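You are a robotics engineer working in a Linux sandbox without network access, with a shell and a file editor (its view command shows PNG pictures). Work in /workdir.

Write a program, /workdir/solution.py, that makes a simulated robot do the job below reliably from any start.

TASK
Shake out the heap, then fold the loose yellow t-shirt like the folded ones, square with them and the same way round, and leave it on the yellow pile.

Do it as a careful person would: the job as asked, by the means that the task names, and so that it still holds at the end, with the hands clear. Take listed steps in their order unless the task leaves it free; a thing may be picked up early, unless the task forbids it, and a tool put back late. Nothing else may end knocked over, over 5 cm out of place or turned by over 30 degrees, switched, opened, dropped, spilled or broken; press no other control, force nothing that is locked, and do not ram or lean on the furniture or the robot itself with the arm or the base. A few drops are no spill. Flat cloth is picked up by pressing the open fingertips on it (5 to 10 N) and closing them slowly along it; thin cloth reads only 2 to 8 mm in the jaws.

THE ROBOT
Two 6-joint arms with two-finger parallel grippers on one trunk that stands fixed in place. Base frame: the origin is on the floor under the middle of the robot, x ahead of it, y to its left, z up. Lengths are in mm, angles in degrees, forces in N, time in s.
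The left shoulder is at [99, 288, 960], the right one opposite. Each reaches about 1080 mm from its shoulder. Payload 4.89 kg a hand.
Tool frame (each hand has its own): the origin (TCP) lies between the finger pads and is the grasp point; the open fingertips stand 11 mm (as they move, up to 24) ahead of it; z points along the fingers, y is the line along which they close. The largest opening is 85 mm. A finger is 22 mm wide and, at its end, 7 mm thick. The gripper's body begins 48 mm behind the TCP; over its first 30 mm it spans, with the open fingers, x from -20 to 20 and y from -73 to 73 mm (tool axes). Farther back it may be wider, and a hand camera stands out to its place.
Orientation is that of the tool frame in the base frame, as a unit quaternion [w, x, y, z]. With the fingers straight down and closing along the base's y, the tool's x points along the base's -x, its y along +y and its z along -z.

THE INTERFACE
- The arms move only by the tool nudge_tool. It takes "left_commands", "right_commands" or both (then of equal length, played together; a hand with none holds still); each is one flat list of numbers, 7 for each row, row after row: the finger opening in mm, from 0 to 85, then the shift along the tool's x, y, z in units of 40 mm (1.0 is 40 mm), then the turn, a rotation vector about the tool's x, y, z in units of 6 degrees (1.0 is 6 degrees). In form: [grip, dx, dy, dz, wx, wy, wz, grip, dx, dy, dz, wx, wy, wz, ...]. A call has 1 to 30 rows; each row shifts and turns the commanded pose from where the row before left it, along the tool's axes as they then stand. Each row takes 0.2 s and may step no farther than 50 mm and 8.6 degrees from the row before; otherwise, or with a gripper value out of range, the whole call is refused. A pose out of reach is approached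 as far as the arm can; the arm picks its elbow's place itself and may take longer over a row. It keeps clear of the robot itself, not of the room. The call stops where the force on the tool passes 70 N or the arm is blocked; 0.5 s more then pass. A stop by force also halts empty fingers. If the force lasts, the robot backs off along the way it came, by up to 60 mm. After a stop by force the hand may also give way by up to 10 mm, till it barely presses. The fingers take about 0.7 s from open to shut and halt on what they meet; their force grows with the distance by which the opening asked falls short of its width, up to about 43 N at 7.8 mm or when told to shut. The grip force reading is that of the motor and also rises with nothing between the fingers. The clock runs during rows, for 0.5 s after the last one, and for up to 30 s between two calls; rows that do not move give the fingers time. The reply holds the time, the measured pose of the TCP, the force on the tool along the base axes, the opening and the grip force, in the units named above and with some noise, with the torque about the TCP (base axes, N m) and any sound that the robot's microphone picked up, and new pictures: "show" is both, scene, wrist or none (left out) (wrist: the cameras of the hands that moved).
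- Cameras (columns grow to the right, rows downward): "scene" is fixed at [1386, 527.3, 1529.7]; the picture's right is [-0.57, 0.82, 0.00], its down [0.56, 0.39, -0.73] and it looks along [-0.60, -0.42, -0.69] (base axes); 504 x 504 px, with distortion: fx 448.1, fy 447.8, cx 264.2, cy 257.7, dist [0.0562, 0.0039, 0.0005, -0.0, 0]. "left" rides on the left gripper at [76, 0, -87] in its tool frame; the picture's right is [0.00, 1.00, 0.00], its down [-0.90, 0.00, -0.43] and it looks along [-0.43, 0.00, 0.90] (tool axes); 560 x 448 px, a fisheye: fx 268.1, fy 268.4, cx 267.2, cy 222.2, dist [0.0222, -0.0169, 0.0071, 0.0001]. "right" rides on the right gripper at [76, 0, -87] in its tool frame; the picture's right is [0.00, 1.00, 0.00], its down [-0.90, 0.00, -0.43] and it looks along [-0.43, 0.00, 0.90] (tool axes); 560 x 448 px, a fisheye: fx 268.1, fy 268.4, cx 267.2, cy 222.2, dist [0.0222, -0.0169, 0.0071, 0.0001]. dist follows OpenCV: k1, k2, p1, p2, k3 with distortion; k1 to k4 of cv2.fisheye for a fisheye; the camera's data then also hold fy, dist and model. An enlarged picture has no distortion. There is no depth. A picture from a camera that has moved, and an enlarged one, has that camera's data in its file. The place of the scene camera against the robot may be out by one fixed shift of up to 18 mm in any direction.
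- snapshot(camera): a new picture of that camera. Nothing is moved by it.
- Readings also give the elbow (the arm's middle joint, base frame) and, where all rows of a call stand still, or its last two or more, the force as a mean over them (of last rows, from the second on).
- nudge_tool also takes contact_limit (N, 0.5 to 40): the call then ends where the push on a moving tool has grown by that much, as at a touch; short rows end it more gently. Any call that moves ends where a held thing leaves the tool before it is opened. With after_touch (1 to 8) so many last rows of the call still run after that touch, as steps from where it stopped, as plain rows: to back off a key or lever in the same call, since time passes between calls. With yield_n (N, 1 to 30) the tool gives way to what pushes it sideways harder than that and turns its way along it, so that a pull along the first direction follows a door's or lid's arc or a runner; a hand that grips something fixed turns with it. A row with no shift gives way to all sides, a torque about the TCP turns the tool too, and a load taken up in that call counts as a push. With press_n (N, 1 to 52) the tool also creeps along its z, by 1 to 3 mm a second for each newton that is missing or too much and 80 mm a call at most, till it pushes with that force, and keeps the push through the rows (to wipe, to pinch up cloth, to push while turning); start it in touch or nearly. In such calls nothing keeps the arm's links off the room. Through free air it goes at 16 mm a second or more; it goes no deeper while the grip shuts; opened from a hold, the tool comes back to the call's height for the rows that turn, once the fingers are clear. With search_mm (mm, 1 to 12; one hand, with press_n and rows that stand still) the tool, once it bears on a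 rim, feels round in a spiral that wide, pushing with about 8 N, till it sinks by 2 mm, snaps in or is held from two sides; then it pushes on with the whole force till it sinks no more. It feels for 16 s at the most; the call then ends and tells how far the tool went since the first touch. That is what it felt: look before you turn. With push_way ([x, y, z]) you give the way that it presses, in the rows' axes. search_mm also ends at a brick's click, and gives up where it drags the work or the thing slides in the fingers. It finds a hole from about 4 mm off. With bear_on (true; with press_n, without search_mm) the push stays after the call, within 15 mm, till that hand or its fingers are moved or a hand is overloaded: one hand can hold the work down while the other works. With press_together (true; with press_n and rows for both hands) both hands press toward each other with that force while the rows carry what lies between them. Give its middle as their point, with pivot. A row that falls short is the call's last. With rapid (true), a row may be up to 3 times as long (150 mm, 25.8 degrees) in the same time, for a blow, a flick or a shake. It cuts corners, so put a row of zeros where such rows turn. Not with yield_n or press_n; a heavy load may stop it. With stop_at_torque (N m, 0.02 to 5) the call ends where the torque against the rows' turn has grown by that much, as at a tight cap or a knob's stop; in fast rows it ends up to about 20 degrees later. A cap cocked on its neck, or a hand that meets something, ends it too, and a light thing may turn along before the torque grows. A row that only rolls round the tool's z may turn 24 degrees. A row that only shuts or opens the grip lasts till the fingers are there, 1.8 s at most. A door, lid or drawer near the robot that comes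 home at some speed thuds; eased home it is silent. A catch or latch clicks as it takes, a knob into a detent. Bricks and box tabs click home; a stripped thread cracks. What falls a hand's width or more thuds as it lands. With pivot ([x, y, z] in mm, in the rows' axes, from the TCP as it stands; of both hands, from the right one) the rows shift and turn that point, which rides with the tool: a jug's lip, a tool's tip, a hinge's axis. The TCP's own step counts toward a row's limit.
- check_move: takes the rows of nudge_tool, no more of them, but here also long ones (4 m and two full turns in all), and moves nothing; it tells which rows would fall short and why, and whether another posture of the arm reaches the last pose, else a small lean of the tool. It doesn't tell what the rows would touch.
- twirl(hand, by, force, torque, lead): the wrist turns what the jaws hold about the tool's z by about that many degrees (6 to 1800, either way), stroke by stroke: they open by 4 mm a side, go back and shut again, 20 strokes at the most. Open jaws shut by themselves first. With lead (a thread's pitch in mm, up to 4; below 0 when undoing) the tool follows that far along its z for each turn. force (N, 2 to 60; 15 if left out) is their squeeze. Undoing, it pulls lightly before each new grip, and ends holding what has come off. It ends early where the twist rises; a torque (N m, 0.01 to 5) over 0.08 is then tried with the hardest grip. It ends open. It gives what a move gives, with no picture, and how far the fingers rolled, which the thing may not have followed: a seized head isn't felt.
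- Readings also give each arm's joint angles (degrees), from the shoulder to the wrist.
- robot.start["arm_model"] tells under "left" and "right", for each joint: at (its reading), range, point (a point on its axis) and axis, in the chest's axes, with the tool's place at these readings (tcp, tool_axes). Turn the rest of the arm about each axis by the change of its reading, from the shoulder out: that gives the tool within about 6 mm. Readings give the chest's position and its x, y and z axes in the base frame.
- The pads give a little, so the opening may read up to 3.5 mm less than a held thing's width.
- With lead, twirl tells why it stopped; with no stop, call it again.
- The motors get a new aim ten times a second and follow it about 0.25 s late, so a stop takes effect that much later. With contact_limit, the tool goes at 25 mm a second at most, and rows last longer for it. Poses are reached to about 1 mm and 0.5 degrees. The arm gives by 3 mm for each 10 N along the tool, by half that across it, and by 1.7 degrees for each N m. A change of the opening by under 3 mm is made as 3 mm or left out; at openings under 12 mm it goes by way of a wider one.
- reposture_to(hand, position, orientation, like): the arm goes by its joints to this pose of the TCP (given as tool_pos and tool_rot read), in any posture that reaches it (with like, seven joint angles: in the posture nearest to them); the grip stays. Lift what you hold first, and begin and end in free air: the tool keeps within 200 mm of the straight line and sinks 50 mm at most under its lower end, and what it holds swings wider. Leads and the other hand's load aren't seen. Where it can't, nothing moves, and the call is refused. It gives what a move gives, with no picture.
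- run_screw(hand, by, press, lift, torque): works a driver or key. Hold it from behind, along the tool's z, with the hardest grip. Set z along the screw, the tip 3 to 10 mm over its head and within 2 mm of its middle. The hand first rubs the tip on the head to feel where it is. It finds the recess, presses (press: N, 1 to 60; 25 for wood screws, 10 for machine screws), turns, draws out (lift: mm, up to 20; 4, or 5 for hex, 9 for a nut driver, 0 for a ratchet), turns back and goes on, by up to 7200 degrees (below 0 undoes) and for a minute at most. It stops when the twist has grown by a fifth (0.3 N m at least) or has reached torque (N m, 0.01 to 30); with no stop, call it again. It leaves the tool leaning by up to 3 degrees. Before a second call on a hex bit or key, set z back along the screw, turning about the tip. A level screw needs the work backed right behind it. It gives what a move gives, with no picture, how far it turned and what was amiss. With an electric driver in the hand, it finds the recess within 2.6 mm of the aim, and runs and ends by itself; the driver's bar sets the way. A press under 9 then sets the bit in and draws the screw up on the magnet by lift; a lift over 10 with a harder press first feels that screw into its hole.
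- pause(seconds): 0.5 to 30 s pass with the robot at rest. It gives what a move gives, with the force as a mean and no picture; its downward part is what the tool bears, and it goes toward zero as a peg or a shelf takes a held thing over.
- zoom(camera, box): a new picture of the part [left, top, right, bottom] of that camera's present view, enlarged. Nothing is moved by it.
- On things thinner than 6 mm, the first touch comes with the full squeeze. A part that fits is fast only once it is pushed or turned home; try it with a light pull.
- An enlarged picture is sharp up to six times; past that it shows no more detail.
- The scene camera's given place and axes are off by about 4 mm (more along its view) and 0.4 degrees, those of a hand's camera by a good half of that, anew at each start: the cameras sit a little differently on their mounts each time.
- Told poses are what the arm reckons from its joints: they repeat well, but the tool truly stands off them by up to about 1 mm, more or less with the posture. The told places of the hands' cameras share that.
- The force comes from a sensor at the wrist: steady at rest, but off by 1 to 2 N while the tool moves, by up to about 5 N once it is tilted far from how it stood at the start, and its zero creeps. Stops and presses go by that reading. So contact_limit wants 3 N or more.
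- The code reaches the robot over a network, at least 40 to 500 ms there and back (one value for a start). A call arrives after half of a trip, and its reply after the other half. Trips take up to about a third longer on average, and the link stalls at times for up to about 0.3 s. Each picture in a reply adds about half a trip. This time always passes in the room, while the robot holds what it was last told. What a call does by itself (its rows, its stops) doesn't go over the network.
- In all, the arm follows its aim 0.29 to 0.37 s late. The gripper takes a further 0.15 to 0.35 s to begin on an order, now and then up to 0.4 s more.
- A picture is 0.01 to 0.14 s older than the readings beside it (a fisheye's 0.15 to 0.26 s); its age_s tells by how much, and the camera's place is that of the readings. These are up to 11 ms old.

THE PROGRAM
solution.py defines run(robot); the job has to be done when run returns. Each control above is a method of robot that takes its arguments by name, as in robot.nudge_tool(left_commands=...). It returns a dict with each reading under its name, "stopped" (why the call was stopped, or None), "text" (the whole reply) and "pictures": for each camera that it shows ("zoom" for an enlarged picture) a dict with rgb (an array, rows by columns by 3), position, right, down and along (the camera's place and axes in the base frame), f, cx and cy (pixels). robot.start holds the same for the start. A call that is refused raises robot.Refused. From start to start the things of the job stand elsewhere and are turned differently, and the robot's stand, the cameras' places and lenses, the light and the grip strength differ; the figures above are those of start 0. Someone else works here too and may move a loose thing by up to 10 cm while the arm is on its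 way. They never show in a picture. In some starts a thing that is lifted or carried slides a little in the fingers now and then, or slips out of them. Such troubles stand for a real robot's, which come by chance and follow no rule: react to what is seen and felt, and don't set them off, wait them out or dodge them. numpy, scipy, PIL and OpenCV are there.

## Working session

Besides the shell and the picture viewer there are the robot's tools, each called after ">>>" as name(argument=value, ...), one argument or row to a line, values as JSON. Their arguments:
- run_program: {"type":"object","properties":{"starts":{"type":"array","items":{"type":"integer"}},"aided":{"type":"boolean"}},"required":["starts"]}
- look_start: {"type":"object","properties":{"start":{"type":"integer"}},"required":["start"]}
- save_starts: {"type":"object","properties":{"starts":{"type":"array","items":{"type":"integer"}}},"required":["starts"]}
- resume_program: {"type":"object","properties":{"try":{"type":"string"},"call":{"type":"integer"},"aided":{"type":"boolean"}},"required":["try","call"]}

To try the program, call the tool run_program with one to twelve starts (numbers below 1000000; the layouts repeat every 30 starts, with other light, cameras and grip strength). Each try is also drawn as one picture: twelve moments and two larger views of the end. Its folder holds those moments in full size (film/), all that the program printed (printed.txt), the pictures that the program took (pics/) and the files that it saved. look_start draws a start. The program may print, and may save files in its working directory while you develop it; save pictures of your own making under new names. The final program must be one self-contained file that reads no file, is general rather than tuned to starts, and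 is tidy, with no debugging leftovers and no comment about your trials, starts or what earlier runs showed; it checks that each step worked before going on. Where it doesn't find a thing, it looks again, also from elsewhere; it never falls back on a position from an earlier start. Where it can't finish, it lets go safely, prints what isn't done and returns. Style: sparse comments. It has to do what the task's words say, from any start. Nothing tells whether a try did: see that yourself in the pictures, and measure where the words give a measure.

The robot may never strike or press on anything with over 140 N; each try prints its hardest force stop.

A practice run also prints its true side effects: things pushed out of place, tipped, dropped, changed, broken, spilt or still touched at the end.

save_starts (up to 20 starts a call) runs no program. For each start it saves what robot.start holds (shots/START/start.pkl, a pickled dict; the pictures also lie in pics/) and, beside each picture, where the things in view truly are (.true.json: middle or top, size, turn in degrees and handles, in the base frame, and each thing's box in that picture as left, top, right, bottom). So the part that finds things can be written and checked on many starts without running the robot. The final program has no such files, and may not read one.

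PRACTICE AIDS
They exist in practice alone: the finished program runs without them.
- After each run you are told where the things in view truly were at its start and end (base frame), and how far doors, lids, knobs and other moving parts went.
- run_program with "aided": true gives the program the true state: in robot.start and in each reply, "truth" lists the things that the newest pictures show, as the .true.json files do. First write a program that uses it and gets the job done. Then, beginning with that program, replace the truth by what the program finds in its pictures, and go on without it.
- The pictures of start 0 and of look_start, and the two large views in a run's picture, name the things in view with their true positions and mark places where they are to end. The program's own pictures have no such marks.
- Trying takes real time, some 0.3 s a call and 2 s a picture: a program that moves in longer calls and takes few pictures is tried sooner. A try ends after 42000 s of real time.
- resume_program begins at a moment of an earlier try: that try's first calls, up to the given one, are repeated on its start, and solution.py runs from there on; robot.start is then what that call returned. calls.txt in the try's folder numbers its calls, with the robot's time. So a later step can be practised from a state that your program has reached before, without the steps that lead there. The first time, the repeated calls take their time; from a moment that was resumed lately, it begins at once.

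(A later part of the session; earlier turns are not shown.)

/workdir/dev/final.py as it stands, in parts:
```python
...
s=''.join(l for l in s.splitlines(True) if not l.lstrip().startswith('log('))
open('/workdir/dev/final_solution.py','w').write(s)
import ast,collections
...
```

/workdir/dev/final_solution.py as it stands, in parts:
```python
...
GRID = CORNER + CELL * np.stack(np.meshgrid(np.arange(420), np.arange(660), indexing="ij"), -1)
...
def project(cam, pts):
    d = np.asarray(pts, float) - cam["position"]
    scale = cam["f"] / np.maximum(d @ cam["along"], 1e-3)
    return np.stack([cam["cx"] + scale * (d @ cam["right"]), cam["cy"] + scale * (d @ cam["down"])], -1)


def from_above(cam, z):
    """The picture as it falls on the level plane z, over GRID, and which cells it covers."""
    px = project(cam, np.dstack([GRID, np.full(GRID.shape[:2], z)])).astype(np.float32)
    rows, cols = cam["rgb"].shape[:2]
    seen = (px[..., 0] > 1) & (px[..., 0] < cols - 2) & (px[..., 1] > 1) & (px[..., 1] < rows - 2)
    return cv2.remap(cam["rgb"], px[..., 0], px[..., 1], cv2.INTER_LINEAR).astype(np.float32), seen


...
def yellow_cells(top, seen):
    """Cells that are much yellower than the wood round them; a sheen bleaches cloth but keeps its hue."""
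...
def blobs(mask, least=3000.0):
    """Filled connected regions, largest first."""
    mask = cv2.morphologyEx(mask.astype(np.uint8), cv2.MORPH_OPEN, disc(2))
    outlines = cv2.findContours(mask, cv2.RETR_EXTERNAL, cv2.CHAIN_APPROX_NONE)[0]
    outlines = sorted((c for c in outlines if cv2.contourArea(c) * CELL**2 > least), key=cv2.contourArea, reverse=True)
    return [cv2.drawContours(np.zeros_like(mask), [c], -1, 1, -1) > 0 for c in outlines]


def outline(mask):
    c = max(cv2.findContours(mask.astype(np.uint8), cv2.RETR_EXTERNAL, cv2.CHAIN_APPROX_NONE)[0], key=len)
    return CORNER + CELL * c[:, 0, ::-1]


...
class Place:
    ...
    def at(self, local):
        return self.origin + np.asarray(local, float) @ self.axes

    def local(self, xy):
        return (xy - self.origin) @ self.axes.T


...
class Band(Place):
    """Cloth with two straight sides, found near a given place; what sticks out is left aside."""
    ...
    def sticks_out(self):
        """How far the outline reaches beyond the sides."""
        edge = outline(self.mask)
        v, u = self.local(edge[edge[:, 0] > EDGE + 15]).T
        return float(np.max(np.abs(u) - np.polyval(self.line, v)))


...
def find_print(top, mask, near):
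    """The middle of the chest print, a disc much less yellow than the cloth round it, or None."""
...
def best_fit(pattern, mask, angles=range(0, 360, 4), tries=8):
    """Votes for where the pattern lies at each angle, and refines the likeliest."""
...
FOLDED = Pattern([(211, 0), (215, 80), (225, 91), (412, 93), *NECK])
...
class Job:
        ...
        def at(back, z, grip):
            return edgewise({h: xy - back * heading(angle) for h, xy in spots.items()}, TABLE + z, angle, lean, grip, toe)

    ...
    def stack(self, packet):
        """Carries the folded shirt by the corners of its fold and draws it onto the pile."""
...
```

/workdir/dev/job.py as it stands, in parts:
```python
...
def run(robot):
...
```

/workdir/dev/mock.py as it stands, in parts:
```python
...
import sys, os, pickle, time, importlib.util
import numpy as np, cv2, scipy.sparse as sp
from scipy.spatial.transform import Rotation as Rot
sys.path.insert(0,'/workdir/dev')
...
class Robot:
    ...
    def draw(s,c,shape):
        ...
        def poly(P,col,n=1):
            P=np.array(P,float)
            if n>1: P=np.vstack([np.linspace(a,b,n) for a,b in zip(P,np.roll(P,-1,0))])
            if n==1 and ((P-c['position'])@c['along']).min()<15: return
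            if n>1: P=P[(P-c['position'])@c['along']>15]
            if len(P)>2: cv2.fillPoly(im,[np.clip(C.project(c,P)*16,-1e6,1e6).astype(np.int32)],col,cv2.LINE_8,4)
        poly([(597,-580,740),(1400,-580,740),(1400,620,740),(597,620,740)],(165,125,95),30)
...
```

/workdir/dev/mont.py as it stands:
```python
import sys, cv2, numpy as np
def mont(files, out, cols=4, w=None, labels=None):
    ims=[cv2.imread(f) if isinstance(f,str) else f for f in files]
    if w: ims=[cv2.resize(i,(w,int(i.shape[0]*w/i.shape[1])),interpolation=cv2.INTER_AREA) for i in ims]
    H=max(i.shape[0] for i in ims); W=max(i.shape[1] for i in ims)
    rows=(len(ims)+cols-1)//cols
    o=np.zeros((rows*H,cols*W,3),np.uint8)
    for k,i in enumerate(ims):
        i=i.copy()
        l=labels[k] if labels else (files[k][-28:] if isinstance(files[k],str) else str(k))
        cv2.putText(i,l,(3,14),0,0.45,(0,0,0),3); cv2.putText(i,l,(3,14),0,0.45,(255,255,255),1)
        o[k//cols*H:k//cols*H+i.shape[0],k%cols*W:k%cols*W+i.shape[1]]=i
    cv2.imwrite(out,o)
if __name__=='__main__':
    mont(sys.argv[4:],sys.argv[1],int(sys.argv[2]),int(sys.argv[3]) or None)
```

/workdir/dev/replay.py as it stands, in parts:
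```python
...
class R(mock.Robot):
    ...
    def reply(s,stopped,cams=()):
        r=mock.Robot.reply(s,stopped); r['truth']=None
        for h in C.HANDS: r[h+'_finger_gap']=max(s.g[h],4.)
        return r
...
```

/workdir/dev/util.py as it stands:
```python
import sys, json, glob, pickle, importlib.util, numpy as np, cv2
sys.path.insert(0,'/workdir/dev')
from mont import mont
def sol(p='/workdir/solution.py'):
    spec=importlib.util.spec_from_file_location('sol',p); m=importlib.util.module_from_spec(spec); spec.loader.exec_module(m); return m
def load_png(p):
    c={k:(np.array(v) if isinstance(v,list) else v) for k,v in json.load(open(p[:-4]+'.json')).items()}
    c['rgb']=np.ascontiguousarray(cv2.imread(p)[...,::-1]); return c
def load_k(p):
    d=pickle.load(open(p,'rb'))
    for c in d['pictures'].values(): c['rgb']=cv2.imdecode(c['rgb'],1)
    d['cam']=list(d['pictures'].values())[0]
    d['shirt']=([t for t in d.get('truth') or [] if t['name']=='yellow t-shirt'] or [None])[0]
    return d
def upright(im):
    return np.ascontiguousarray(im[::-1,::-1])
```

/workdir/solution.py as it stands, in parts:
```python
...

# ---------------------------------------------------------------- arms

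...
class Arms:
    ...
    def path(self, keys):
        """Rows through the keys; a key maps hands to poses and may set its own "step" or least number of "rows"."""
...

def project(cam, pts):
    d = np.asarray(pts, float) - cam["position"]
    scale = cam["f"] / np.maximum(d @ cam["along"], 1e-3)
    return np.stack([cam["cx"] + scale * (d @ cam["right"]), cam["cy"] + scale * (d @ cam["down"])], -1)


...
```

```bash
cd /workdir; ls runs/020_start7 runs/020_start7/pics | head -60; head -30 runs/020_start7/calls.txt | cut -c1-200; sed -n '/^# -* the job/,$p' dev/final_solution.py | sed -n 1,330p
```

```text
runs/020_start7:
calls.txt
film
film.png
k01_pile.pkl
k02_spread.pkl
k03_spread.pkl
k04_spread.pkl
k05_spread.pkl
k06_side.pkl
k07_side.pkl
k08_strip.pkl
k09_strip.pkl
k10_half.pkl
k11_end.pkl
k12_end_scene.pkl
k13_slant.pkl
log.txt
pics
printed.txt
solution.py

runs/020_start7/pics:
000_left.json
000_left.png
000_right.json
000_right.png
000_scene.json
000_scene.png
002_zoom.json
002_zoom.png
003_zoom.json
003_zoom.png
010_zoom.json
010_zoom.png
011_zoom.json
011_zoom.png
022_zoom.json
022_zoom.png
023_zoom.json
023_zoom.png
034_zoom.json
034_zoom.png
035_zoom.json
035_zoom.png
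037_zoom.json
037_zoom.png
038_zoom.json
038_zoom.png
044_zoom.json
044_zoom.png
045_zoom.json
045_zoom.png
051_zoom.json
051_zoom.png
052_zoom.json
052_zoom.png
057_zoom.json
057_zoom.png
058_zoom.json
1 1.9 s nudge_tool
2 2.0 s zoom
3 2.2 s zoom
4 6.0 s nudge_tool
5 9.0 s nudge_tool
6 16.3 s nudge_tool
7 20.0 s nudge_tool
8 20.3 s zoom
9 20.5 s zoom
10 23.9 s nudge_tool
11 26.9 s nudge_tool
12 30.5 s nudge_tool
13 33.3 s nudge_tool
14 35.9 s nudge_tool
15 42.4 s nudge_tool
16 42.5 s zoom
17 42.6 s zoom
18 47.6 s nudge_tool
19 50.0 s nudge_tool
20 52.8 s nudge_tool
21 54.8 s nudge_tool
22 57.4 s nudge_tool
23 64.6 s nudge_tool
24 65.9 s nudge_tool
25 66.0 s zoom
26 66.2 s zoom
27 67.2 s nudge_tool
28 67.3 s zoom
29 67.5 s zoom
30 71.0 s nudge_tool
# ---------------------------------------------------------------- the job

SIDE = {"left": 1, "right": -1}
LOOK = pose((765, 200), 1170)
ASIDE = pose((700, 520), 1100)
HEM, SLEEVE, PRINT = np.array([0, 162.0]), np.array([321, 254.0]), np.array([306, 0.0])
CUFF, PILE_SIZE = np.array([324, 225.0]), np.array([229, 189.0])
FOLD, HALF_WIDTH, TOE = 214.0, 84.0, (25, 10)
HOLDS, TIME_LIMIT = 13, 640
# How far inside the tolerances each attempt has to end: the first ones are held to more.
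MARGINS = (5, 3, 1, 0)


def mirrored(local, side):
    return np.asarray(local, float) * [1, side]


def snap(mask, xy, out, reach):
    """The outermost point of the outline near xy."""
    d = outline(mask & ON_TABLE) - xy
    d = d[np.linalg.norm(d, axis=1) < reach]
    return xy + d[np.argmax(d @ out - 0.2 * np.abs(d @ across(out)))] if len(d) else None


def sleeve_tip(fit, side):
    return snap(fit.mask, fit.at(mirrored(SLEEVE, side)), side * fit.axes[1], 115)


def sharp_tips(mask):
    edge = outline(mask)
    edge = edge[edge[:, 0] > EDGE]
    k = disc(45).astype(np.float32)
    fill = cv2.filter2D(mask.astype(np.float32), -1, k / k.sum())[tuple(cell(edge).astype(int).T)]
    found = []
    for p in edge[np.argsort(fill)]:
        if len(found) < 8 and all(norm(p - q) > 70 for q in found):
            found.append(p)
    return found


def width_at(fit, along):
    """Where the cloth ends on either side, across the fitted pattern."""
    pts = fit.local(GRID[fit.mask])
    pts = pts[np.abs(pts[:, 0] - along) < 8, 1]
    return {1: pts.max(), -1: -pts.min()} if len(pts) else {1: 0.0, -1: 0.0}


def apart(grips):
    return all(arms_gap({h: q + z * UP for h, q in grips.items()}) > 14 for z in (0, 70))


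def arc(n):
    """Advance (0 to 1) and height (in half advances) of a point that turns a flap over without pulling at it."""
    t = np.linspace(0, 1, n + 1)[1:]
    return zip((t + (1 - np.cos(np.pi * t)) / 2) / 2, (1 - np.abs(2 * t - 1) + np.sin(np.pi * t)) / 2)


def turn_over(hand, q, goal, lean, rise=0):
    """Poses that take a pinched point over to its goal."""
    start = tips(q)[:2]
    height = max(norm(goal - start) / 2, rise)
    return [tips_at(hand, start + on * (goal - start), TABLE + 4 + 10 * on + height * up, q[YAW], q[4:6] + on * (lean - q[4:6]))
            for on, up in arc(12)]


def edgewise(spots, z, angle, lean, grip=0.0, toe=(0, 0)):
    """Poses with one finger over the other, the tip of the lower one at the spot, and the camera on the outer side."""
    for lean in np.arange(lean, min(lean, 0) - 1, -2):
        poses = {}
        for h, inward in zip(HANDS, toe):
            q = pose(spots[h], z, angle - 90 * SIDE[h], lean * heading(angle), grip)
            q = pose_of(q[:3], frame(q) @ cv2.Rodrigues(np.radians([0.0, -inward, 0.0]))[0], q)
            for _ in range(3):
                R = frame(q)
                q[:3] = [*spots[h], z] - tip_length(grip) * R[:, 2] + SIDE[h] * grip / 2 * R[:, 1]
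                q = poses[h] = within_reach(h, q)
        if all(stretch > 160 and bend < 264 for stretch, bend, _ in (arm_shape(h, q) for h, q in poses.items())):
            break
    return poses


class Job:
    def __init__(self, robot):
        self.robot, self.arms = robot, Arms(robot)
        self.pile, self.top, self.next, self.stacked, self.margin = None, None, [], False, 0

    # ------------------------------------------------------------ looking

    def picture(self, hand):
        box = [90, 10, 445, 300] if hand == "left" else [130, 0, 405, 250]
        return self.robot.zoom(camera=hand, box=box)["pictures"]["zoom"]

    def over_pile(self):
        middle = self.pile.at((325, 0)) if self.pile else np.array([790.0, -250.0])
        return pose(middle + (26, 0), 1080)

    def find_pile(self):
        for elsewhere in (None, (780, -400), (850, -180), (720, -150)):
            if elsewhere:
                self.arms.go({"right": pose(elsewhere, 1120)})
            top, seen = from_above(self.picture("right"), PILE_TOP - 14)
            yellow = yellow_cells(top, seen) & ON_TABLE
            for blob in blobs(yellow, 25000):
                fit = best_fit(FOLDED, blob)
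                if fit.filled > 0.88 and fit.outside < 2500:
                    self.pile = fit
                    return
            # The loose shirt may touch the pile and hide its outline.
            if self.pile and yellow[self.pile.mask].mean() > 0.8:
                return
        raise Setback("the pile was not found")

    def look(self, height=4):
        """Finishes the pending moves, finds the pile, and gives the cells that the loose shirt covers."""
        keys, self.next = self.next, []
        self.arms.go(*keys, {"left": LOOK, "right": self.over_pile()})
        self.find_pile()
        foot = self.pile.at([(a, b) for a in (198, 452) for b in (-108, 108)])
        for elsewhere in (None, (850, 420), (900, 100)):
            if elsewhere:
                self.arms.go({"left": moved(LOOK, xy=elsewhere)})
            cam = self.picture("left")
            self.top, seen = from_above(cam, TABLE + height)
            eye = cam["position"]
            shade = eye[:2] + (foot - eye[:2]) * (eye[2] - TABLE) / (eye[2] - PILE_TOP)
            hull = cv2.convexHull(cell(np.vstack([foot, shade]))[:, ::-1].astype(np.int32))
            free = cv2.fillConvexPoly(np.ones(seen.shape, np.uint8), hull, 0) > 0
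            for blob in blobs(yellow_cells(self.top, seen) & free & (GRID[..., 0] > EDGE - 70)):
                if GRID[blob][:, 0].max() > EDGE + 40:
                    return blob
        raise Setback("the shirt was not found")

    # ------------------------------------------------------------ hands

    def reach_down(self, grips):
        keys, self.next = self.next, []
        above, *down = ({h: q + z * UP for h, q in grips.items()} for z in (70, 16, 2))
        self.arms.go(*keys, {"left": ASIDE, **above}, *down)

    def pinch(self, grips):
        """Presses the open fingertips on the cloth and shuts them along it; lets go again unless every hand holds some."""
        A = self.arms
        self.reach_down(grips)
        rows = []
        for i, share in enumerate((1, 1, 1, 2 / 3, 1 / 3, 0, 0, 0)):
            rows.append({})
            for h in grips:
                q = moved(A.at[h], grip=share * grips[h][GRIP])
                R = frame(q)
                q[:3] += (tip_length(grips[h][GRIP]) - tip_length(q[GRIP])) * R[:, 2]
                q[:2] += 1.6 * (-1) ** i * heading(q[YAW])
                rows[-1][h] = q
        A.go(*rows, press_n=7)
        if not self.holding(grips):
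            self.next = self.let_go({h: A.at[h] for h in grips}, min(q[GRIP] for q in grips.values()))
        return self.holding(grips)

    def holding(self, hands):
        return all(self.arms.gap(h) > 1 for h in hands)

    def let_go(self, at, opening=45, sweep=None):
        """Keys that open the fingers and take them up from the cloth."""
        at = {h: moved(q, grip=opening) for h, q in at.items()}
        keys = [{**at, "rows": 3}]
        if sweep is not None:
            keys.append({h: q + 9 * UP for h, q in at.items()})
            at = {h: moved(q + 12 * UP, xy=q[:2] + sweep) for h, q in at.items()}
            keys.append({**at, "rows": 2})
        return keys + [{h: q + 70 * UP for h, q in at.items()}]

    def pair(self, spots, opening):
        """Poses for the two hands at two (point, closing direction) spots, or None."""
        spots = sorted(spots, key=lambda s: -s[0][1])
        for order in [spots, spots[::-1]] if spots[0][0][1] - spots[1][0][1] < 100 else [spots]:
            grips = {h: pinch_pose(h, xy, TABLE, closing, opening) for h, (xy, closing) in zip(HANDS, order)}
            if all(q is not None and tips(q)[0] > EDGE + 15 for q in grips.values()) and apart(grips):
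                return grips
        return None

    def tip_pair(self, mask, points, opening=60):
        if any(p is None for p in points):
            return None
        return self.pair([(xy, across(out)) for xy, out in (tip_grasp(mask, p, 0.4 * opening) for p in points)], opening)

    def drag(self, grips, shifts):
        """Presses the open fingers on the cloth and moves it over the table."""
        A = self.arms
        if any(q is None for q in grips.values()):
            raise Setback("the shirt is out of reach")
        self.reach_down(grips)
        end = {h: moved(A.at[h], xy=A.at[h][:2] + shifts[h]) for h in grips}
        A.go({**{h: A.at[h] + 0.1 * UP for h in grips}, "rows": 2}, {**end, "step": 12, "rows": 3}, press_n=4)
        self.next = [{h: A.at[h] + 70 * UP for h in grips}]

    def slide(self, now, goal, points, opening=85):
        grips = {h: pinch_pose(h, now.at(p), TABLE + 1, now.axes[1], opening, 24 * (h == "right"), strict=0.3) for h, p in points.items()}
        self.drag(grips, {h: goal.at(p) - now.at(p) for h, p in points.items()})

    def clear_hands(self):
        """Lets go of what is held and draws both hands back."""
        keys, self.next = self.next, []
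        if not keys:
            wide = {h: moved(q, grip=max(q[GRIP], 45)) for h, q in self.arms.at.items()}
            back = {h: q - 70 * np.r_[frame(q)[:, 2], 0, 0, 0, 0] for h, q in wide.items()}
            keys = [{**wide, "rows": 3}, back]
        with suppress(Setback, self.robot.Refused):
            self.arms.go(*keys)

    # ------------------------------------------------------------ shaking out

    def trail(self, hand, leftward):
        """Lifts the cloth by one point and draws it out on the table."""
        q = self.arms.at[hand]
        high, low = ((850, 510), (700, 20)) if not leftward else ((850, 50), (700, 500)) if hand == "left" else ((720, 0), (720, 330))
        end = {hand: tips_at(hand, low, TABLE + 8, q[YAW] * 0.5)}
        other = {"right": moved(self.over_pile(), xy=(700, -350))} if hand == "left" else {"left": ASIDE}
        lifted = {hand: q + (40 if tips(q)[2] < TABLE + 30 else 250) * UP}
        self.next = [lifted, {hand: pose(high, 1270, q[YAW] * 0.5, (20, 0), 0), **other}, end, *self.let_go(end)]

    def draw_out(self, mask, points, opening=60, leftward=False):
        for xy, out in (tip_grasp(mask, p, 0.4 * opening) for p in points):
            q = pinch_pose("left", xy, TABLE, across(out), opening)
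            if q is not None and xy[0] > EDGE + 15:
                if self.pinch({"left": q}):
                    self.trail("left", leftward)
                    return True
                return False
        raise Setback("the shirt is out of reach")

    def shake_and_lay(self, grips, drop, give, right_end, angle=0, shake=True, sweep=False):
        """Stretches the cloth between the hands, shakes it and draws it onto the table."""
        A = self.arms
        if not self.pinch(grips):
            return False
        line = tips(A.at["left"])[:2] - tips(A.at["right"])[:2]
        yaw = {h: np.clip(A.at[h][YAW] - wrap(azimuth(line) - 90) + angle, -105, 105) for h in HANDS}
        way = heading(angle)

        def held(middle, z, span):
            return {h: tips_at(h, middle + SIDE[h] * span / 2 * across(way), z, yaw[h]) for h in HANDS}

        span = max(norm(line), 200)
        middle, high = np.array([670.0, right_end[1] + span / 2 - 15]), TABLE + drop + (100 if shake else 25)
        A.go({h: A.at[h] + 30 * UP for h in HANDS}, held(middle, high, span - 25))
        if self.holding(HANDS):
            A.go({**held(middle, high, span + give), "step": 5}, contact_limit=4)
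        if not self.holding(HANDS):
            for h in HANDS:
                if self.holding([h]):
                    self.trail(h, h == "right")
            return False
        span = norm(tips(A.at["left"]) - tips(A.at["right"])) - 10
        keys = [held(middle, high, span)]
        if shake:
            keys += [{**held(middle, high + dz, span), "step": 149} for dz in (-110, 0, -110, 0, 0)]
        last = np.asarray(right_end) + span / 2 * across(way)
        end = held(last, TABLE + 8, span)
        A.go(*keys, held(last - (drop + 20) * way, TABLE + drop + 15, span))
        self.next = [held(last - 35 * way, TABLE + 35, span), end, *self.let_go(end, 36 if sweep else 45, 30 * way if sweep else None)]
        return True

    def clear_of_pile(self, place):
        off = np.abs(self.pile.local(place.at(SHIRT.pts)) - (325, 0))
        return not np.any((off[:, 0] < 148) & (off[:, 1] < 126))

    def work_place(self):
        """Where the shirt is to be folded: its collar toward the robot, clear of the pile."""
        places = [Place((988, y), 177) for y in range(150, 240, 10)]
        return next(filter(self.clear_of_pile, places), places[-1])

    def by_hem(self, fit):
        if min(fit.shows(mirrored(HEM, s), 90, 26) for s in (1, -1)) < 0.5:
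            return None
        corners = [snap(fit.mask, fit.at(mirrored(HEM, s)), unit(fit.at(mirrored(HEM, s)) - fit.at((165, 0))), 45) for s in (1, -1)]
        if any(c is None for c in corners):
            return None
        return self.pair([(c + np.array([14, -16 * s]) @ fit.axes, fit.axes[0]) for c, s in zip(corners, (1, -1))], 42)

    def by_ends(self, mask, opening):
        edge = cv2.convexHull(outline(mask & ON_TABLE).astype(np.float32))[:, 0]
        far = np.linalg.norm(edge[:, None] - edge[None], axis=2)
        return far.max() > 330 and self.tip_pair(mask, edge[list(np.unravel_index(far.argmax(), far.shape))], opening)

    def by_corner(self, mask):
        """One end of cloth that was held across its diagonal, and the corner that hung lowest."""
        edge = outline(mask & ON_TABLE)
        low = min(sharp_tips(mask)[:5], key=lambda p: p[0])
        for end in sorted(edge[[edge[:, 1].argmin(), edge[:, 1].argmax()]], key=lambda p: -norm(p - low)):
            grips = norm(end - low) > 200 and self.tip_pair(mask, [end, low], 42)
            if grips:
                return grips
        return None

    def smooth_sleeves(self, fit):
        """Draws both sleeves outward, which unrolls the shoulders."""
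        shirt = self.locate(fit.mask, fit, 1)
        grips, shifts = {}, {}
        for h, side in zip(HANDS, (-1, 1)):
            point, slant = sleeve_edge(shirt, side)
            point = point - 14 * heading(slant + 90)
            grips[h] = pinch_pose(h, shirt.at(mirrored(point, side)), TABLE, heading(shirt.angle + side * slant), 36)
            shifts[h] = mirrored(np.clip(CUFF - point, (-10, 0), (30, 55)), side) @ shirt.axes
        self.drag(grips, shifts)

    def spread(self):
        """Shakes the shirt out till it lies flat on its face, with the collar toward the robot."""
        last = None
        for turn in range(HOLDS + 1):
            mask = self.look()
            fit, place = best_fit(SHIRT, mask), self.work_place()
            known, opening = fit.score > 370, 60 if turn < 2 else 45
            sleeves = [sleeve_tip(fit, s) for s in (1, -1)]
            reach = min(0 if p is None else abs(fit.local(p)[1]) for p in sleeves)
            if known and fit.filled > 0.75 and abs(wrap(fit.angle - 176)) < 20:
                if find_print(self.top, mask, fit.at(PRINT)) is not None:
                    last = self.draw_out(mask, [p for p in sleeves[::-1] if p is not None], 45) and "trail"
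                    continue
                body = [w for along in (60, 120, 180) for w in width_at(fit, along).values()]
                shoulder = min(width_at(fit, 370).values())
                if min(body) > 140 and max(body) < 178 and shoulder > 114 and norm(fit.origin - place.origin) < 50:
                    if reach > (205 if last == "smooth" else 226):
                        return fit
                    if reach > 189 and last != "smooth":
                        self.smooth_sleeves(fit)
                        last = "smooth"
                        continue
            if turn == HOLDS:
                break
            hem = known and last not in ("hem", "smooth", "trail") and self.by_hem(fit)
            arms = known and last != "sleeves" and self.tip_pair(mask, sleeves)
```

```bash
cd /workdir; python - <<'EOF'
s=open('runs/020_start7/solution.py').read()
a=s.index('def project'); b=s.index('# ---------------------------------------------------------------- arms')
open('dev/camlib.py','w').write('import numpy as np\n'+s[a:b])
m=open('dev/mock.py').read()
m=m.replace('C.project','camlib.project').replace('C.rays','camlib.rays')
if 'import camlib' not in m: m='import sys; sys.path.insert(0,"/workdir/dev"); import camlib\n'+m
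open('dev/mock.py','w').write(m)
EOF
for s in 3 7 11 12; do python dev/replay.py 020 $s 2>&1 | grep -v "^try\|^plan\|WARN\|^shirt\|^smooth\|^PIC" | cut -c1-150 | tail -28; done
```

```text
step trail
step ends
step hem
print contrast 0.03
step smooth
print contrast 0.03
strip [1006.0, 183.7] 180.47 89.49 90.6 out 2.89 short 32.05 collar [419.9, -12.0] [[85, 91], [91, 91], [92, 88], [91, 91], [89, 93]]
CHECK the sides do not lie straight ok 
slide [1006.0, 183.7] 180.47 [964.0, 183.3] 180.47
strip [972.1, 183.2] 180.33 88.34 89.76 out 3.16 short -1.92 collar False [[87, 89], [89, 89], [90, 88], [88, 91], [89, 93]]
CHECK the sides do not lie straight ok 
clamp 387.51 73.84
print contrast 0.87
CHECK the front does not lie on top ok 
packet [561.8, 182.0] 0.92 length 229.1 width 179.06 175.08 out 1.85 print [7.3, 6.4]
CHECK the collar does not lie in the middle ok 
CHECK the folded shirt is not square ok 
deep 19.06 71.53
print contrast 0.91
end [-13.8, -5.2] [-4.6, 0.9] print [0.5, 5.6] out 6.27
CHECK the front does not lie on top ok 
CHECK the collar does not lie in the middle ok 
CHECK the edges do not match the pile's ok 
CHECK the size does not match the pile's ok 
CHECK something sticks out ok 
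slant -11.63
CHECK the collar stands up ok 
sim 155 s, 43 calls
variant {}
step trail
step ends
step hem
print contrast 0.01
strip [1007.2, 154.8] 178.27 83.37 82.52 out 1.94 short 33.34 collar [413.7, 9.7] [[84, 83], [84, 84], [83, 83], [84, 82], [82, 84]]
CHECK the sides do not lie straight ok 
slide [1007.2, 154.8] 178.27 [963.8, 156.1] 178.27
strip [980.2, 158.0] 178.77 82.64 81.57 out 4.76 short 6.32 collar False [[83, 84], [82, 82], [84, 82], [81, 82], [80, 86]]
CHECK the sides do not lie straight ok 
clamp 396.83 70
print contrast 0.91
CHECK the front does not lie on top ok 
packet [565.6, 165.0] 0.67 length 216.81 width 169.92 163.2 out 2.21 print [-4.7, -8.1]
CHECK the collar does not lie in the middle ok 
CHECK the folded shirt is not square ok 
deep 15.59 66.96
print contrast 0.9
end [-11.1, 2.5] [-11.0, -0.5] print [-9.8, -5.1] out 5.02
CHECK the front does not lie on top ok 
CHECK the collar does not lie in the middle ok 
CHECK the edges do not match the pile's ok 
CHECK the size does not match the pile's ok 
CHECK something sticks out ok 
slant -11.64
CHECK the collar stands up ok 
sim 142 s, 39 calls
step trail
step ends
step corner
step sleeves
step hem
print contrast 0.03
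strip [1007.1, 158.5] 178.09 85.07 81.85 out 2.98 short 33.28 collar [415.9, 1.7] [[82, 87], [84, 84], [83, 83], [85, 82], [79, 83]]
CHECK the sides do not lie straight ok 
slide [1007.1, 158.5] 178.09 [963.8, 159.9] 178.09
strip [974.4, 159.0] 178.26 84.08 81.57 out 3.05 short 0.53 collar False [[84, 84], [84, 84], [83, 83], [82, 82], [78, 84]]
CHECK the sides do not lie straight ok 
clamp 391.66 70
print contrast 0.84
CHECK the front does not lie on top ok 
packet [566.3, 166.0] 0.25 length 213.9 width 166.9 175.58 out 1.8 print [-7.3, 1.6]
CHECK the collar does not lie in the middle ok 
CHECK the folded shirt is not square ok 
deep 15.43 65.45
print contrast 0.8
end [-14.6, 3.8] [-10.5, 6.0] print [-4.5, 3.8] out 7.24
CHECK the front does not lie on top ok 
CHECK the collar does not lie in the middle ok 
CHECK the edges do not match the pile's ok 
CHECK the size does not match the pile's ok 
CHECK something sticks out ok 
slant -11.53
CHECK the collar stands up ok 
sim 187 s, 51 calls
CHECK the folded shirt is not square FAILED 
SETBACK the folded shirt is not square
step trail
step ends
step hem
print contrast 0.76
step swap
step ends
step sleeves
step hem
print contrast 0.03
step smooth
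print contrast 0.03
SETBACK a sleeve was not found
print contrast 0.03
step smooth
print contrast 0.03
SETBACK a sleeve was not found
print contrast 0.03
step smooth
print contrast 0.03
SETBACK a sleeve was not found
Setback: the folded shirt is not square
Setback: a sleeve was not found
Setback: a sleeve was not found
Setback: a sleeve was not found
Not done: the shirt is not folded and on the pile.
sim 329 s, 100 calls
```

```bash
cd /workdir; python dev/final.py; cp dev/final_solution.py solution.py; cp dev/final_solution.py dev/final_021.py; cp dev/job.py dev/job_021.py; grep -n "log(\|open(\|truth\|pickle" solution.py; python - <<'EOF'
import sys,os; sys.path.insert(0,'/workdir/dev')
import replay, glob
from util import *
class R(replay.R):
    def zoom(s,camera,box):
        f=s.pics.pop(0); o=s.reply(None); o['pictures']={'zoom':load_png(f)}; return o
m=sol(); r=R('020','7','7')
fs=sorted(glob.glob('/workdir/runs/020_start7/pics/*_zoom.png')); del fs[-2]; r.pics=fs
m.run(r); print('left',len(r.pics),r.t)
EOF
```

```text
1075 lines; long: []
WARN t=103.2 below surface left [604. 236. 734.]
WARN t=103.2 below surface right [601.  96. 734.]
left 0 141.9000000000005
```

>>> run_program(
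  starts=[20,21,22,23,24,25,26,27,28,29,30,47],
)

```text
start 20: the program ran to its end; ended at 616 s after 235 calls; force stops 0; side effects: none; picture: runs/021_start20/film.png
truly, at the start (base frame, mm): yellow pile top [784.0, -130.0, 808.0], turned -83.0 degrees; yellow t-shirt middle [798.0, 326.0, 772.0], its own corners (two of the hem, then the upper outer ends) [[788.0, 283.0, 741.0], [769.0, 332.0, 742.0], [786.0, 439.0, 741.0], [852.0, 288.0, 741.0]], the middle of its top edge [800.0, 361.0, 783.0], 19% lying open
truly, at the end (base frame, mm): yellow pile top [784.0, -130.0, 808.0], turned -83.0 degrees; yellow t-shirt middle [784.0, -241.0, 802.0], its own corners (two of the hem, then the upper outer ends) [[881.0, -198.0, 798.0], [881.0, -260.0, 801.0], [775.0, -322.0, 797.0], [822.0, -164.0, 807.0]], the middle of its top edge [888.0, -236.0, 807.0], 26% lying open; folded yellow t-shirt middle [794.0, -245.0, 777.0], turned -81.0 degrees; folded yellow t-shirt middle [805.0, -234.0, 756.0], turned -84.0 degrees; shirt board middle [798.0, -239.0, 743.0], turned -83.0 degrees
Setback: the collar does not lie in the middle
Setback: the folded shirt is not square

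start 21: the program ran to its end; ended at 157 s after 58 calls; force stops 0; side effects: none; picture: runs/021_start21/film.png
truly, at the start (base frame, mm): yellow pile top [851.0, -178.0, 808.0], turned -106.0 degrees; yellow t-shirt middle [792.0, 354.0, 772.0], its own corners (two of the hem, then the upper outer ends) [[802.0, 397.0, 741.0], [821.0, 348.0, 742.0], [804.0, 241.0, 741.0], [738.0, 392.0, 741.0]], the middle of its top edge [790.0, 319.0, 783.0], 20% lying open; folded yellow t-shirt middle [815.0, -287.0, 777.0], turned -104.0 degrees; folded yellow t-shirt middle [825.0, -287.0, 756.0], turned -107.0 degrees
truly, at the end (base frame, mm): yellow pile top [851.0, -178.0, 808.0], turned -106.0 degrees; yellow t-shirt middle [797.0, -279.0, 803.0], its own corners (two of the hem, then the upper outer ends) [[861.0, -280.0, 805.0], [832.0, -324.0, 798.0], [818.0, -348.0, 811.0], [850.0, -237.0, 803.0]], the middle of its top edge [916.0, -303.0, 789.0], 29% lying open; folded yellow t-shirt middle [815.0, -286.0, 777.0], turned -104.0 degrees; folded yellow t-shirt middle [825.0, -287.0, 756.0], turned -107.0 degrees; shirt board middle [821.0, -284.0, 743.0], turned -106.0 degrees

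start 22: the program ran to its end; ended at 226 s after 77 calls; force stops 0; side effects: none; picture: runs/021_start22/film.png
truly, at the start (base frame, mm): yellow pile top [810.0, -83.0, 808.0], turned -103.0 degrees; yellow t-shirt middle [794.0, 331.0, 772.0], its own corners (two of the hem, then the upper outer ends) [[879.0, 346.0, 742.0], [802.0, 327.0, 741.0], [746.0, 429.0, 741.0], [851.0, 257.0, 741.0]], the middle of its top edge [704.0, 358.0, 742.0], 21% lying open
truly, at the end (base frame, mm): yellow pile top [810.0, -83.0, 808.0], turned -103.0 degrees; yellow t-shirt middle [764.0, -191.0, 802.0], its own corners (two of the hem, then the upper outer ends) [[854.0, -191.0, 800.0], [828.0, -226.0, 802.0], [781.0, -270.0, 797.0], [833.0, -149.0, 797.0]], the middle of its top edge [880.0, -210.0, 790.0], 28% lying open; folded yellow t-shirt middle [779.0, -194.0, 777.0], turned -101.0 degrees; folded yellow t-shirt middle [789.0, -195.0, 756.0], turned -104.0 degrees; shirt board middle [785.0, -190.0, 743.0], turned -103.0 degrees

start 23: the program ran to its end; ended at 307 s after 116 calls; force stops 0; side effects: none; picture: runs/021_start23/film.png
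truly, at the start (base frame, mm): yellow pile top [778.0, -185.0, 808.0], turned -81.0 degrees; yellow t-shirt middle [792.0, 354.0, 772.0], its own corners (two of the hem, then the upper outer ends) [[802.0, 397.0, 741.0], [821.0, 348.0, 742.0], [804.0, 241.0, 741.0], [738.0, 392.0, 741.0]], the middle of its top edge [790.0, 319.0, 783.0], 20% lying open
truly, at the end (base frame, mm): yellow pile top [778.0, -185.0, 808.0], turned -81.0 degrees; yellow t-shirt middle [781.0, -297.0, 802.0], its own corners (two of the hem, then the upper outer ends) [[853.0, -262.0, 809.0], [881.0, -316.0, 799.0], [841.0, -347.0, 798.0], [797.0, -232.0, 800.0]], the middle of its top edge [890.0, -278.0, 800.0], 27% lying open; folded yellow t-shirt middle [791.0, -299.0, 777.0], turned -79.0 degrees; folded yellow t-shirt middle [802.0, -287.0, 756.0], turned -82.0 degrees; shirt board middle [796.0, -293.0, 743.0], turned -81.0 degrees

start 24: the program ran to its end; ended at 173 s after 67 calls; force stops 0; side effects: none; picture: runs/021_start24/film.png
truly, at the start (base frame, mm): yellow pile top [804.0, -165.0, 808.0], turned -78.0 degrees; yellow t-shirt middle [796.0, 349.0, 772.0], its own corners (two of the hem, then the upper outer ends) [[711.0, 334.0, 742.0], [788.0, 353.0, 741.0], [844.0, 251.0, 741.0], [739.0, 423.0, 741.0]], the middle of its top edge [886.0, 322.0, 742.0], 20% lying open
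truly, at the end (base frame, mm): yellow pile top [804.0, -165.0, 808.0], turned -78.0 degrees; yellow t-shirt middle [819.0, -279.0, 802.0], its own corners (two of the hem, then the upper outer ends) [[903.0, -262.0, 806.0], [902.0, -275.0, 804.0], [878.0, -346.0, 800.0], [861.0, -225.0, 797.0]], the middle of its top edge [923.0, -250.0, 789.0], 26% lying open; folded yellow t-shirt middle [823.0, -278.0, 777.0], turned -77.0 degrees; folded yellow t-shirt middle [833.0, -266.0, 756.0], turned -79.0 degrees; shirt board middle [827.0, -273.0, 743.0], turned -78.0 degrees

start 25: the program ran to its end; ended at 209 s after 72 calls; force stops 0; side effects: none; picture: runs/021_start25/film.png
truly, at the start (base frame, mm): yellow pile top [776.0, -122.0, 808.0], turned -84.0 degrees; yellow t-shirt middle [798.0, 326.0, 772.0], its own corners (two of the hem, then the upper outer ends) [[788.0, 283.0, 741.0], [769.0, 332.0, 742.0], [786.0, 439.0, 741.0], [852.0, 288.0, 741.0]], the middle of its top edge [800.0, 361.0, 783.0], 19% lying open; folded yellow t-shirt middle [782.0, -237.0, 777.0], turned -83.0 degrees; folded yellow t-shirt middle [794.0, -228.0, 756.0], turned -86.0 degrees; shirt board middle [787.0, -232.0, 743.0], turned -84.0 degrees
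truly, at the end (base frame, mm): yellow pile top [776.0, -122.0, 808.0], turned -84.0 degrees; yellow t-shirt middle [772.0, -241.0, 802.0], its own corners (two of the hem, then the upper outer ends) [[857.0, -204.0, 803.0], [830.0, -273.0, 794.0], [845.0, -284.0, 797.0], [816.0, -182.0, 797.0]], the middle of its top edge [884.0, -223.0, 789.0], 28% lying open; folded yellow t-shirt middle [782.0, -237.0, 777.0], turned -83.0 degrees; folded yellow t-shirt middle [794.0, -228.0, 756.0], turned -86.0 degrees; shirt board middle [787.0, -232.0, 743.0], turned -84.0 degrees

start 26: the program ran to its end; ended at 192 s after 71 calls; force stops 0; side effects: none; picture: runs/021_start26/film.png
truly, at the start (base frame, mm): yellow pile top [779.0, -165.0, 808.0], turned -81.0 degrees; yellow t-shirt middle [798.0, 326.0, 772.0], its own corners (two of the hem, then the upper outer ends) [[788.0, 283.0, 741.0], [769.0, 332.0, 742.0], [786.0, 439.0, 741.0], [852.0, 288.0, 741.0]], the middle of its top edge [800.0, 361.0, 783.0], 19% lying open; folded yellow t-shirt middle [793.0, -279.0, 777.0], turned -79.0 degrees; folded yellow t-shirt middle [803.0, -267.0, 756.0], turned -82.0 degrees; shirt board middle [797.0, -273.0, 743.0], turned -81.0 degrees
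truly, at the end (base frame, mm): yellow pile top [779.0, -165.0, 808.0], turned -81.0 degrees; yellow t-shirt middle [779.0, -282.0, 802.0], its own corners (two of the hem, then the upper outer ends) [[852.0, -246.0, 795.0], [824.0, -295.0, 798.0], [860.0, -312.0, 799.0], [822.0, -232.0, 797.0]], the middle of its top edge [898.0, -239.0, 789.0], 28% lying open; folded yellow t-shirt middle [793.0, -279.0, 777.0], turned -79.0 degrees; folded yellow t-shirt middle [803.0, -267.0, 756.0], turned -82.0 degrees; shirt board middle [797.0, -273.0, 743.0], turned -81.0 degrees

start 27: the program ran to its end; ended at 378 s after 124 calls; force stops 0; side effects: none; picture: runs/021_start27/film.png
truly, at the start (base frame, mm): yellow pile top [802.0, -163.0, 808.0], turned -79.0 degrees; yellow t-shirt middle [796.0, 349.0, 772.0], its own corners (two of the hem, then the upper outer ends) [[711.0, 334.0, 742.0], [788.0, 353.0, 741.0], [844.0, 251.0, 741.0], [739.0, 423.0, 741.0]], the middle of its top edge [886.0, 322.0, 742.0], 20% lying open; folded yellow t-shirt middle [820.0, -276.0, 777.0], turned -77.0 degrees; folded yellow t-shirt middle [830.0, -264.0, 756.0], turned -80.0 degrees; shirt board middle [824.0, -271.0, 743.0], turned -79.0 degrees
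truly, at the end (base frame, mm): yellow pile top [802.0, -163.0, 808.0], turned -79.0 degrees; yellow t-shirt middle [807.0, -282.0, 801.0], its own corners (two of the hem, then the upper outer ends) [[904.0, -214.0, 802.0], [904.0, -297.0, 802.0], [836.0, -331.0, 807.0], [835.0, -226.0, 796.0]], the middle of its top edge [912.0, -265.0, 800.0], 28% lying open; folded yellow t-shirt middle [819.0, -276.0, 777.0], turned -77.0 degrees; folded yellow t-shirt middle [830.0, -264.0, 756.0], turned -80.0 degrees; shirt board middle [824.0, -271.0, 743.0], turned -79.0 degrees

start 28: the program ran to its end; ended at 400 s after 153 calls; force stops 0; side effects: none; picture: runs/021_start28/film.png
truly, at the start (base frame, mm): yellow pile top [743.0, -127.0, 808.0], turned -89.0 degrees; yellow t-shirt middle [796.0, 349.0, 772.0], its own corners (two of the hem, then the upper outer ends) [[711.0, 334.0, 742.0], [788.0, 353.0, 741.0], [844.0, 251.0, 741.0], [739.0, 423.0, 741.0]], the middle of its top edge [886.0, 322.0, 742.0], 20% lying open; folded yellow t-shirt middle [740.0, -241.0, 777.0], turned -87.0 degrees; folded yellow t-shirt middle [751.0, -236.0, 756.0], turned -90.0 degrees
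truly, at the end (base frame, mm): yellow pile top [743.0, -126.0, 808.0], turned -89.0 degrees; yellow t-shirt middle [735.0, -246.0, 801.0], its own corners (two of the hem, then the upper outer ends) [[815.0, -212.0, 798.0], [804.0, -279.0, 797.0], [786.0, -308.0, 796.0], [796.0, -199.0, 798.0]], the middle of its top edge [853.0, -246.0, 789.0], 28% lying open; folded yellow t-shirt middle [740.0, -241.0, 777.0], turned -87.0 degrees; folded yellow t-shirt middle [751.0, -235.0, 756.0], turned -90.0 degrees; shirt board middle [745.0, -236.0, 743.0], turned -89.0 degrees
Setback: something sticks out

start 29: the program ran to its end; ended at 161 s after 58 calls; force stops 0; side effects: none; picture: runs/021_start29/film.png
truly, at the start (base frame, mm): yellow pile top [764.0, -185.0, 808.0], turned -75.0 degrees; yellow t-shirt middle [794.0, 331.0, 772.0], its own corners (two of the hem, then the upper outer ends) [[879.0, 346.0, 742.0], [802.0, 327.0, 741.0], [746.0, 429.0, 741.0], [851.0, 257.0, 741.0]], the middle of its top edge [704.0, 358.0, 742.0], 21% lying open; folded yellow t-shirt middle [789.0, -297.0, 777.0], turned -73.0 degrees; folded yellow t-shirt middle [799.0, -286.0, 756.0], turned -76.0 degrees; shirt board middle [793.0, -291.0, 743.0], turned -75.0 degrees
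truly, at the end (base frame, mm): yellow pile top [764.0, -185.0, 808.0], turned -75.0 degrees; yellow t-shirt middle [778.0, -299.0, 801.0], its own corners (two of the hem, then the upper outer ends) [[833.0, -268.0, 800.0], [860.0, -304.0, 798.0], [828.0, -344.0, 799.0], [804.0, -223.0, 805.0]], the middle of its top edge [889.0, -259.0, 789.0], 27% lying open; folded yellow t-shirt middle [789.0, -297.0, 777.0], turned -73.0 degrees; folded yellow t-shirt middle [799.0, -286.0, 756.0], turned -76.0 degrees; shirt board middle [793.0, -291.0, 743.0], turned -75.0 degrees

start 30: the program ran to its end; ended at 205 s after 75 calls; force stops 0; side effects: none; picture: runs/021_start30/film.png
truly, at the start (base frame, mm): yellow pile top [856.0, -89.0, 808.0], turned -108.0 degrees; yellow t-shirt middle [796.0, 349.0, 772.0], its own corners (two of the hem, then the upper outer ends) [[711.0, 334.0, 742.0], [788.0, 353.0, 741.0], [844.0, 251.0, 741.0], [739.0, 423.0, 741.0]], the middle of its top edge [886.0, 322.0, 742.0], 20% lying open
truly, at the end (base frame, mm): yellow pile top [856.0, -89.0, 808.0], turned -108.0 degrees; yellow t-shirt middle [805.0, -191.0, 802.0], its own corners (two of the hem, then the upper outer ends) [[874.0, -199.0, 798.0], [858.0, -237.0, 804.0], [833.0, -231.0, 798.0], [857.0, -131.0, 797.0]], the middle of its top edge [914.0, -228.0, 789.0], 28% lying open; folded yellow t-shirt middle [816.0, -196.0, 777.0], turned -107.0 degrees; folded yellow t-shirt middle [825.0, -195.0, 756.0], turned -109.0 degrees; shirt board middle [822.0, -193.0, 743.0], turned -108.0 degrees

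start 47: the program ran to its end; ended at 821 s after 293 calls; force stops 0; side effects: none; picture: runs/021_start47/film.png
truly, at the start (base frame, mm): yellow pile top [840.0, -179.0, 808.0], turned -104.0 degrees; yellow t-shirt middle [796.0, 350.0, 772.0], its own corners (two of the hem, then the upper outer ends) [[711.0, 335.0, 742.0], [788.0, 354.0, 741.0], [844.0, 251.0, 741.0], [739.0, 424.0, 741.0]], the middle of its top edge [885.0, 322.0, 742.0], 20% lying open
truly, at the end (base frame, mm): yellow pile top [840.0, -179.0, 808.0], turned -104.0 degrees; yellow t-shirt middle [856.0, 209.0, 746.0], its own corners (two of the hem, then the upper outer ends) [[651.0, 364.0, 742.0], [673.0, 47.0, 742.0], [922.0, -15.0, 753.0], [925.0, 452.0, 745.0]], the middle of its top edge [865.0, 204.0, 746.0], 69% lying open; folded yellow t-shirt middle [807.0, -289.0, 777.0], turned -103.0 degrees; folded yellow t-shirt middle [816.0, -290.0, 756.0], turned -106.0 degrees; shirt board middle [813.0, -286.0, 743.0], turned -104.0 degrees
Setback: the folded shirt is not square
Setback: the sides do not lie straight
Setback: the shirt would not lie flat
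Not done: the shirt is not folded and on the pile.
```

```bash
cd /workdir; cat > dev/endf.py <<'EOF'
# endf.py OUT RUN starts: before/after of the pile from the program's own pictures, with measures
import sys, glob, re, json
sys.path.insert(0,'/workdir/dev')
from util import *
S=sol('/workdir/dev/final_solution.py')
out,run=sys.argv[1:3]
ims=[]
for s in sys.argv[3:]:
    cams=[load_png(f) for f in sorted(glob.glob(f'/workdir/runs/{run}_start{s}/pics/*_zoom.png'))]
    right=[c for c in cams if c['position'][1]<0]
    above=[c for c in right if c['position'][2]>1140]
    def blob(c,z):
        top,seen=S.from_above(c,z); return top,S.blobs(S.yellow_cells(top,seen)&S.ON_TABLE&(S.GRID[...,1]<0),20000)[0]
    P=S.best_fit(S.FOLDED,blob(above[0],774)[1])
    top,m=blob(above[-1],802); e=P.local(S.outline(m))-(325.5,0); sp=S.find_print(top,m,P.at(S.PRINT))
    slant=P.local(S.outline(blob(right[-1],830)[1]))[:,0].max()-325.5-e[:,0].max()
    print('s%s'%s,'edges',(e.min(0)+S.PILE_SIZE/2).round(),(e.max(0)-S.PILE_SIZE/2).round(),'size',(np.ptp(e,axis=0)-S.PILE_SIZE).round(),'print',None if sp is None else (P.local(sp)-S.PRINT).round(),'out %.0f'%S.Band(m,P,235,395).sticks_out(),'slant %.0f'%slant)
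    for c,z in ((above[-1],798),(right[-1],None)):
        if z:
            g=np.stack(np.meshgrid(np.arange(160,-160,-0.8)+325,np.arange(140,-140,-0.8),indexing='ij'),-1)
            px=S.project(c,np.dstack([P.at(g),np.full(g.shape[:2],z)])).astype(np.float32)
            im=cv2.remap(c['rgb'],px[...,0],px[...,1],cv2.INTER_CUBIC)[...,::-1].copy()
            Q=lambda v:(int(round((140-v[1])/0.8)),int(round((160-v[0])/0.8)))
            cv2.polylines(im,[np.array([Q(p-(325,0)) for p in S.FOLDED.ring])],True,(255,0,0),1)
            cv2.rectangle(im,Q((114.5+25,94.5+25)),Q((-114.5-25,-94.5-25)),(0,0,255),1)
        else:
            u,v=S.project(c,np.r_[P.at((325,0)),800]).astype(int)
            im=cv2.resize(cv2.getRectSubPix(upright(c['rgb'][...,::-1]),(350,400),(float(c['rgb'].shape[1]-u),float(c['rgb'].shape[0]-v))),(350,400))
        cv2.putText(im,'s%s'%s,(2,12),0,0.5,(255,255,255),1)
        ims.append(im)
mont(ims,out,6,None,['']*len(ims))
EOF
python dev/endf.py view/e21.png 021 20 21 22 23 24 25 26 27 28 29 30
```

```text
s20 edges [-1.  1.] [-7.  6.] size [-6.  5.] print [-10.   4.] out 3 slant -26
s21 edges [-13.   6.] [-5.  3.] size [ 8. -3.] print [6. 6.] out 6 slant -54
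s22 edges [-9.  1.] [-4. 13.] size [ 5. 12.] print [-1. -1.] out 4 slant -38
s23 edges [-6.  3.] [ 4. 15.] size [10. 12.] print [-6.  2.] out 6 slant -12
s24 edges [-4. -6.] [3. 3.] size [6. 9.] print [4. 7.] out 5 slant -48
s25 edges [-5. -6.] [-1.  5.] size [ 4. 12.] print [ 4. -2.] out 6 slant -42
s26 edges [-9.  4.] [ 3. -1.] size [12. -5.] print [ 8. 13.] out 3 slant -48
s27 edges [-5. -8.] [-9.  2.] size [-4. 10.] print [-13. -11.] out 3 slant -31
s28 edges [ -4. -19.] [ 9. -1.] size [13. 18.] print [13.  1.] out 4 slant -46
s29 edges [-8.  0.] [ 8. -1.] size [16. -2.] print [5. 4.] out 4 slant -41
s30 edges [-9. -3.] [-2.  1.] size [7. 4.] print [2. 2.] out 5 slant -48
```

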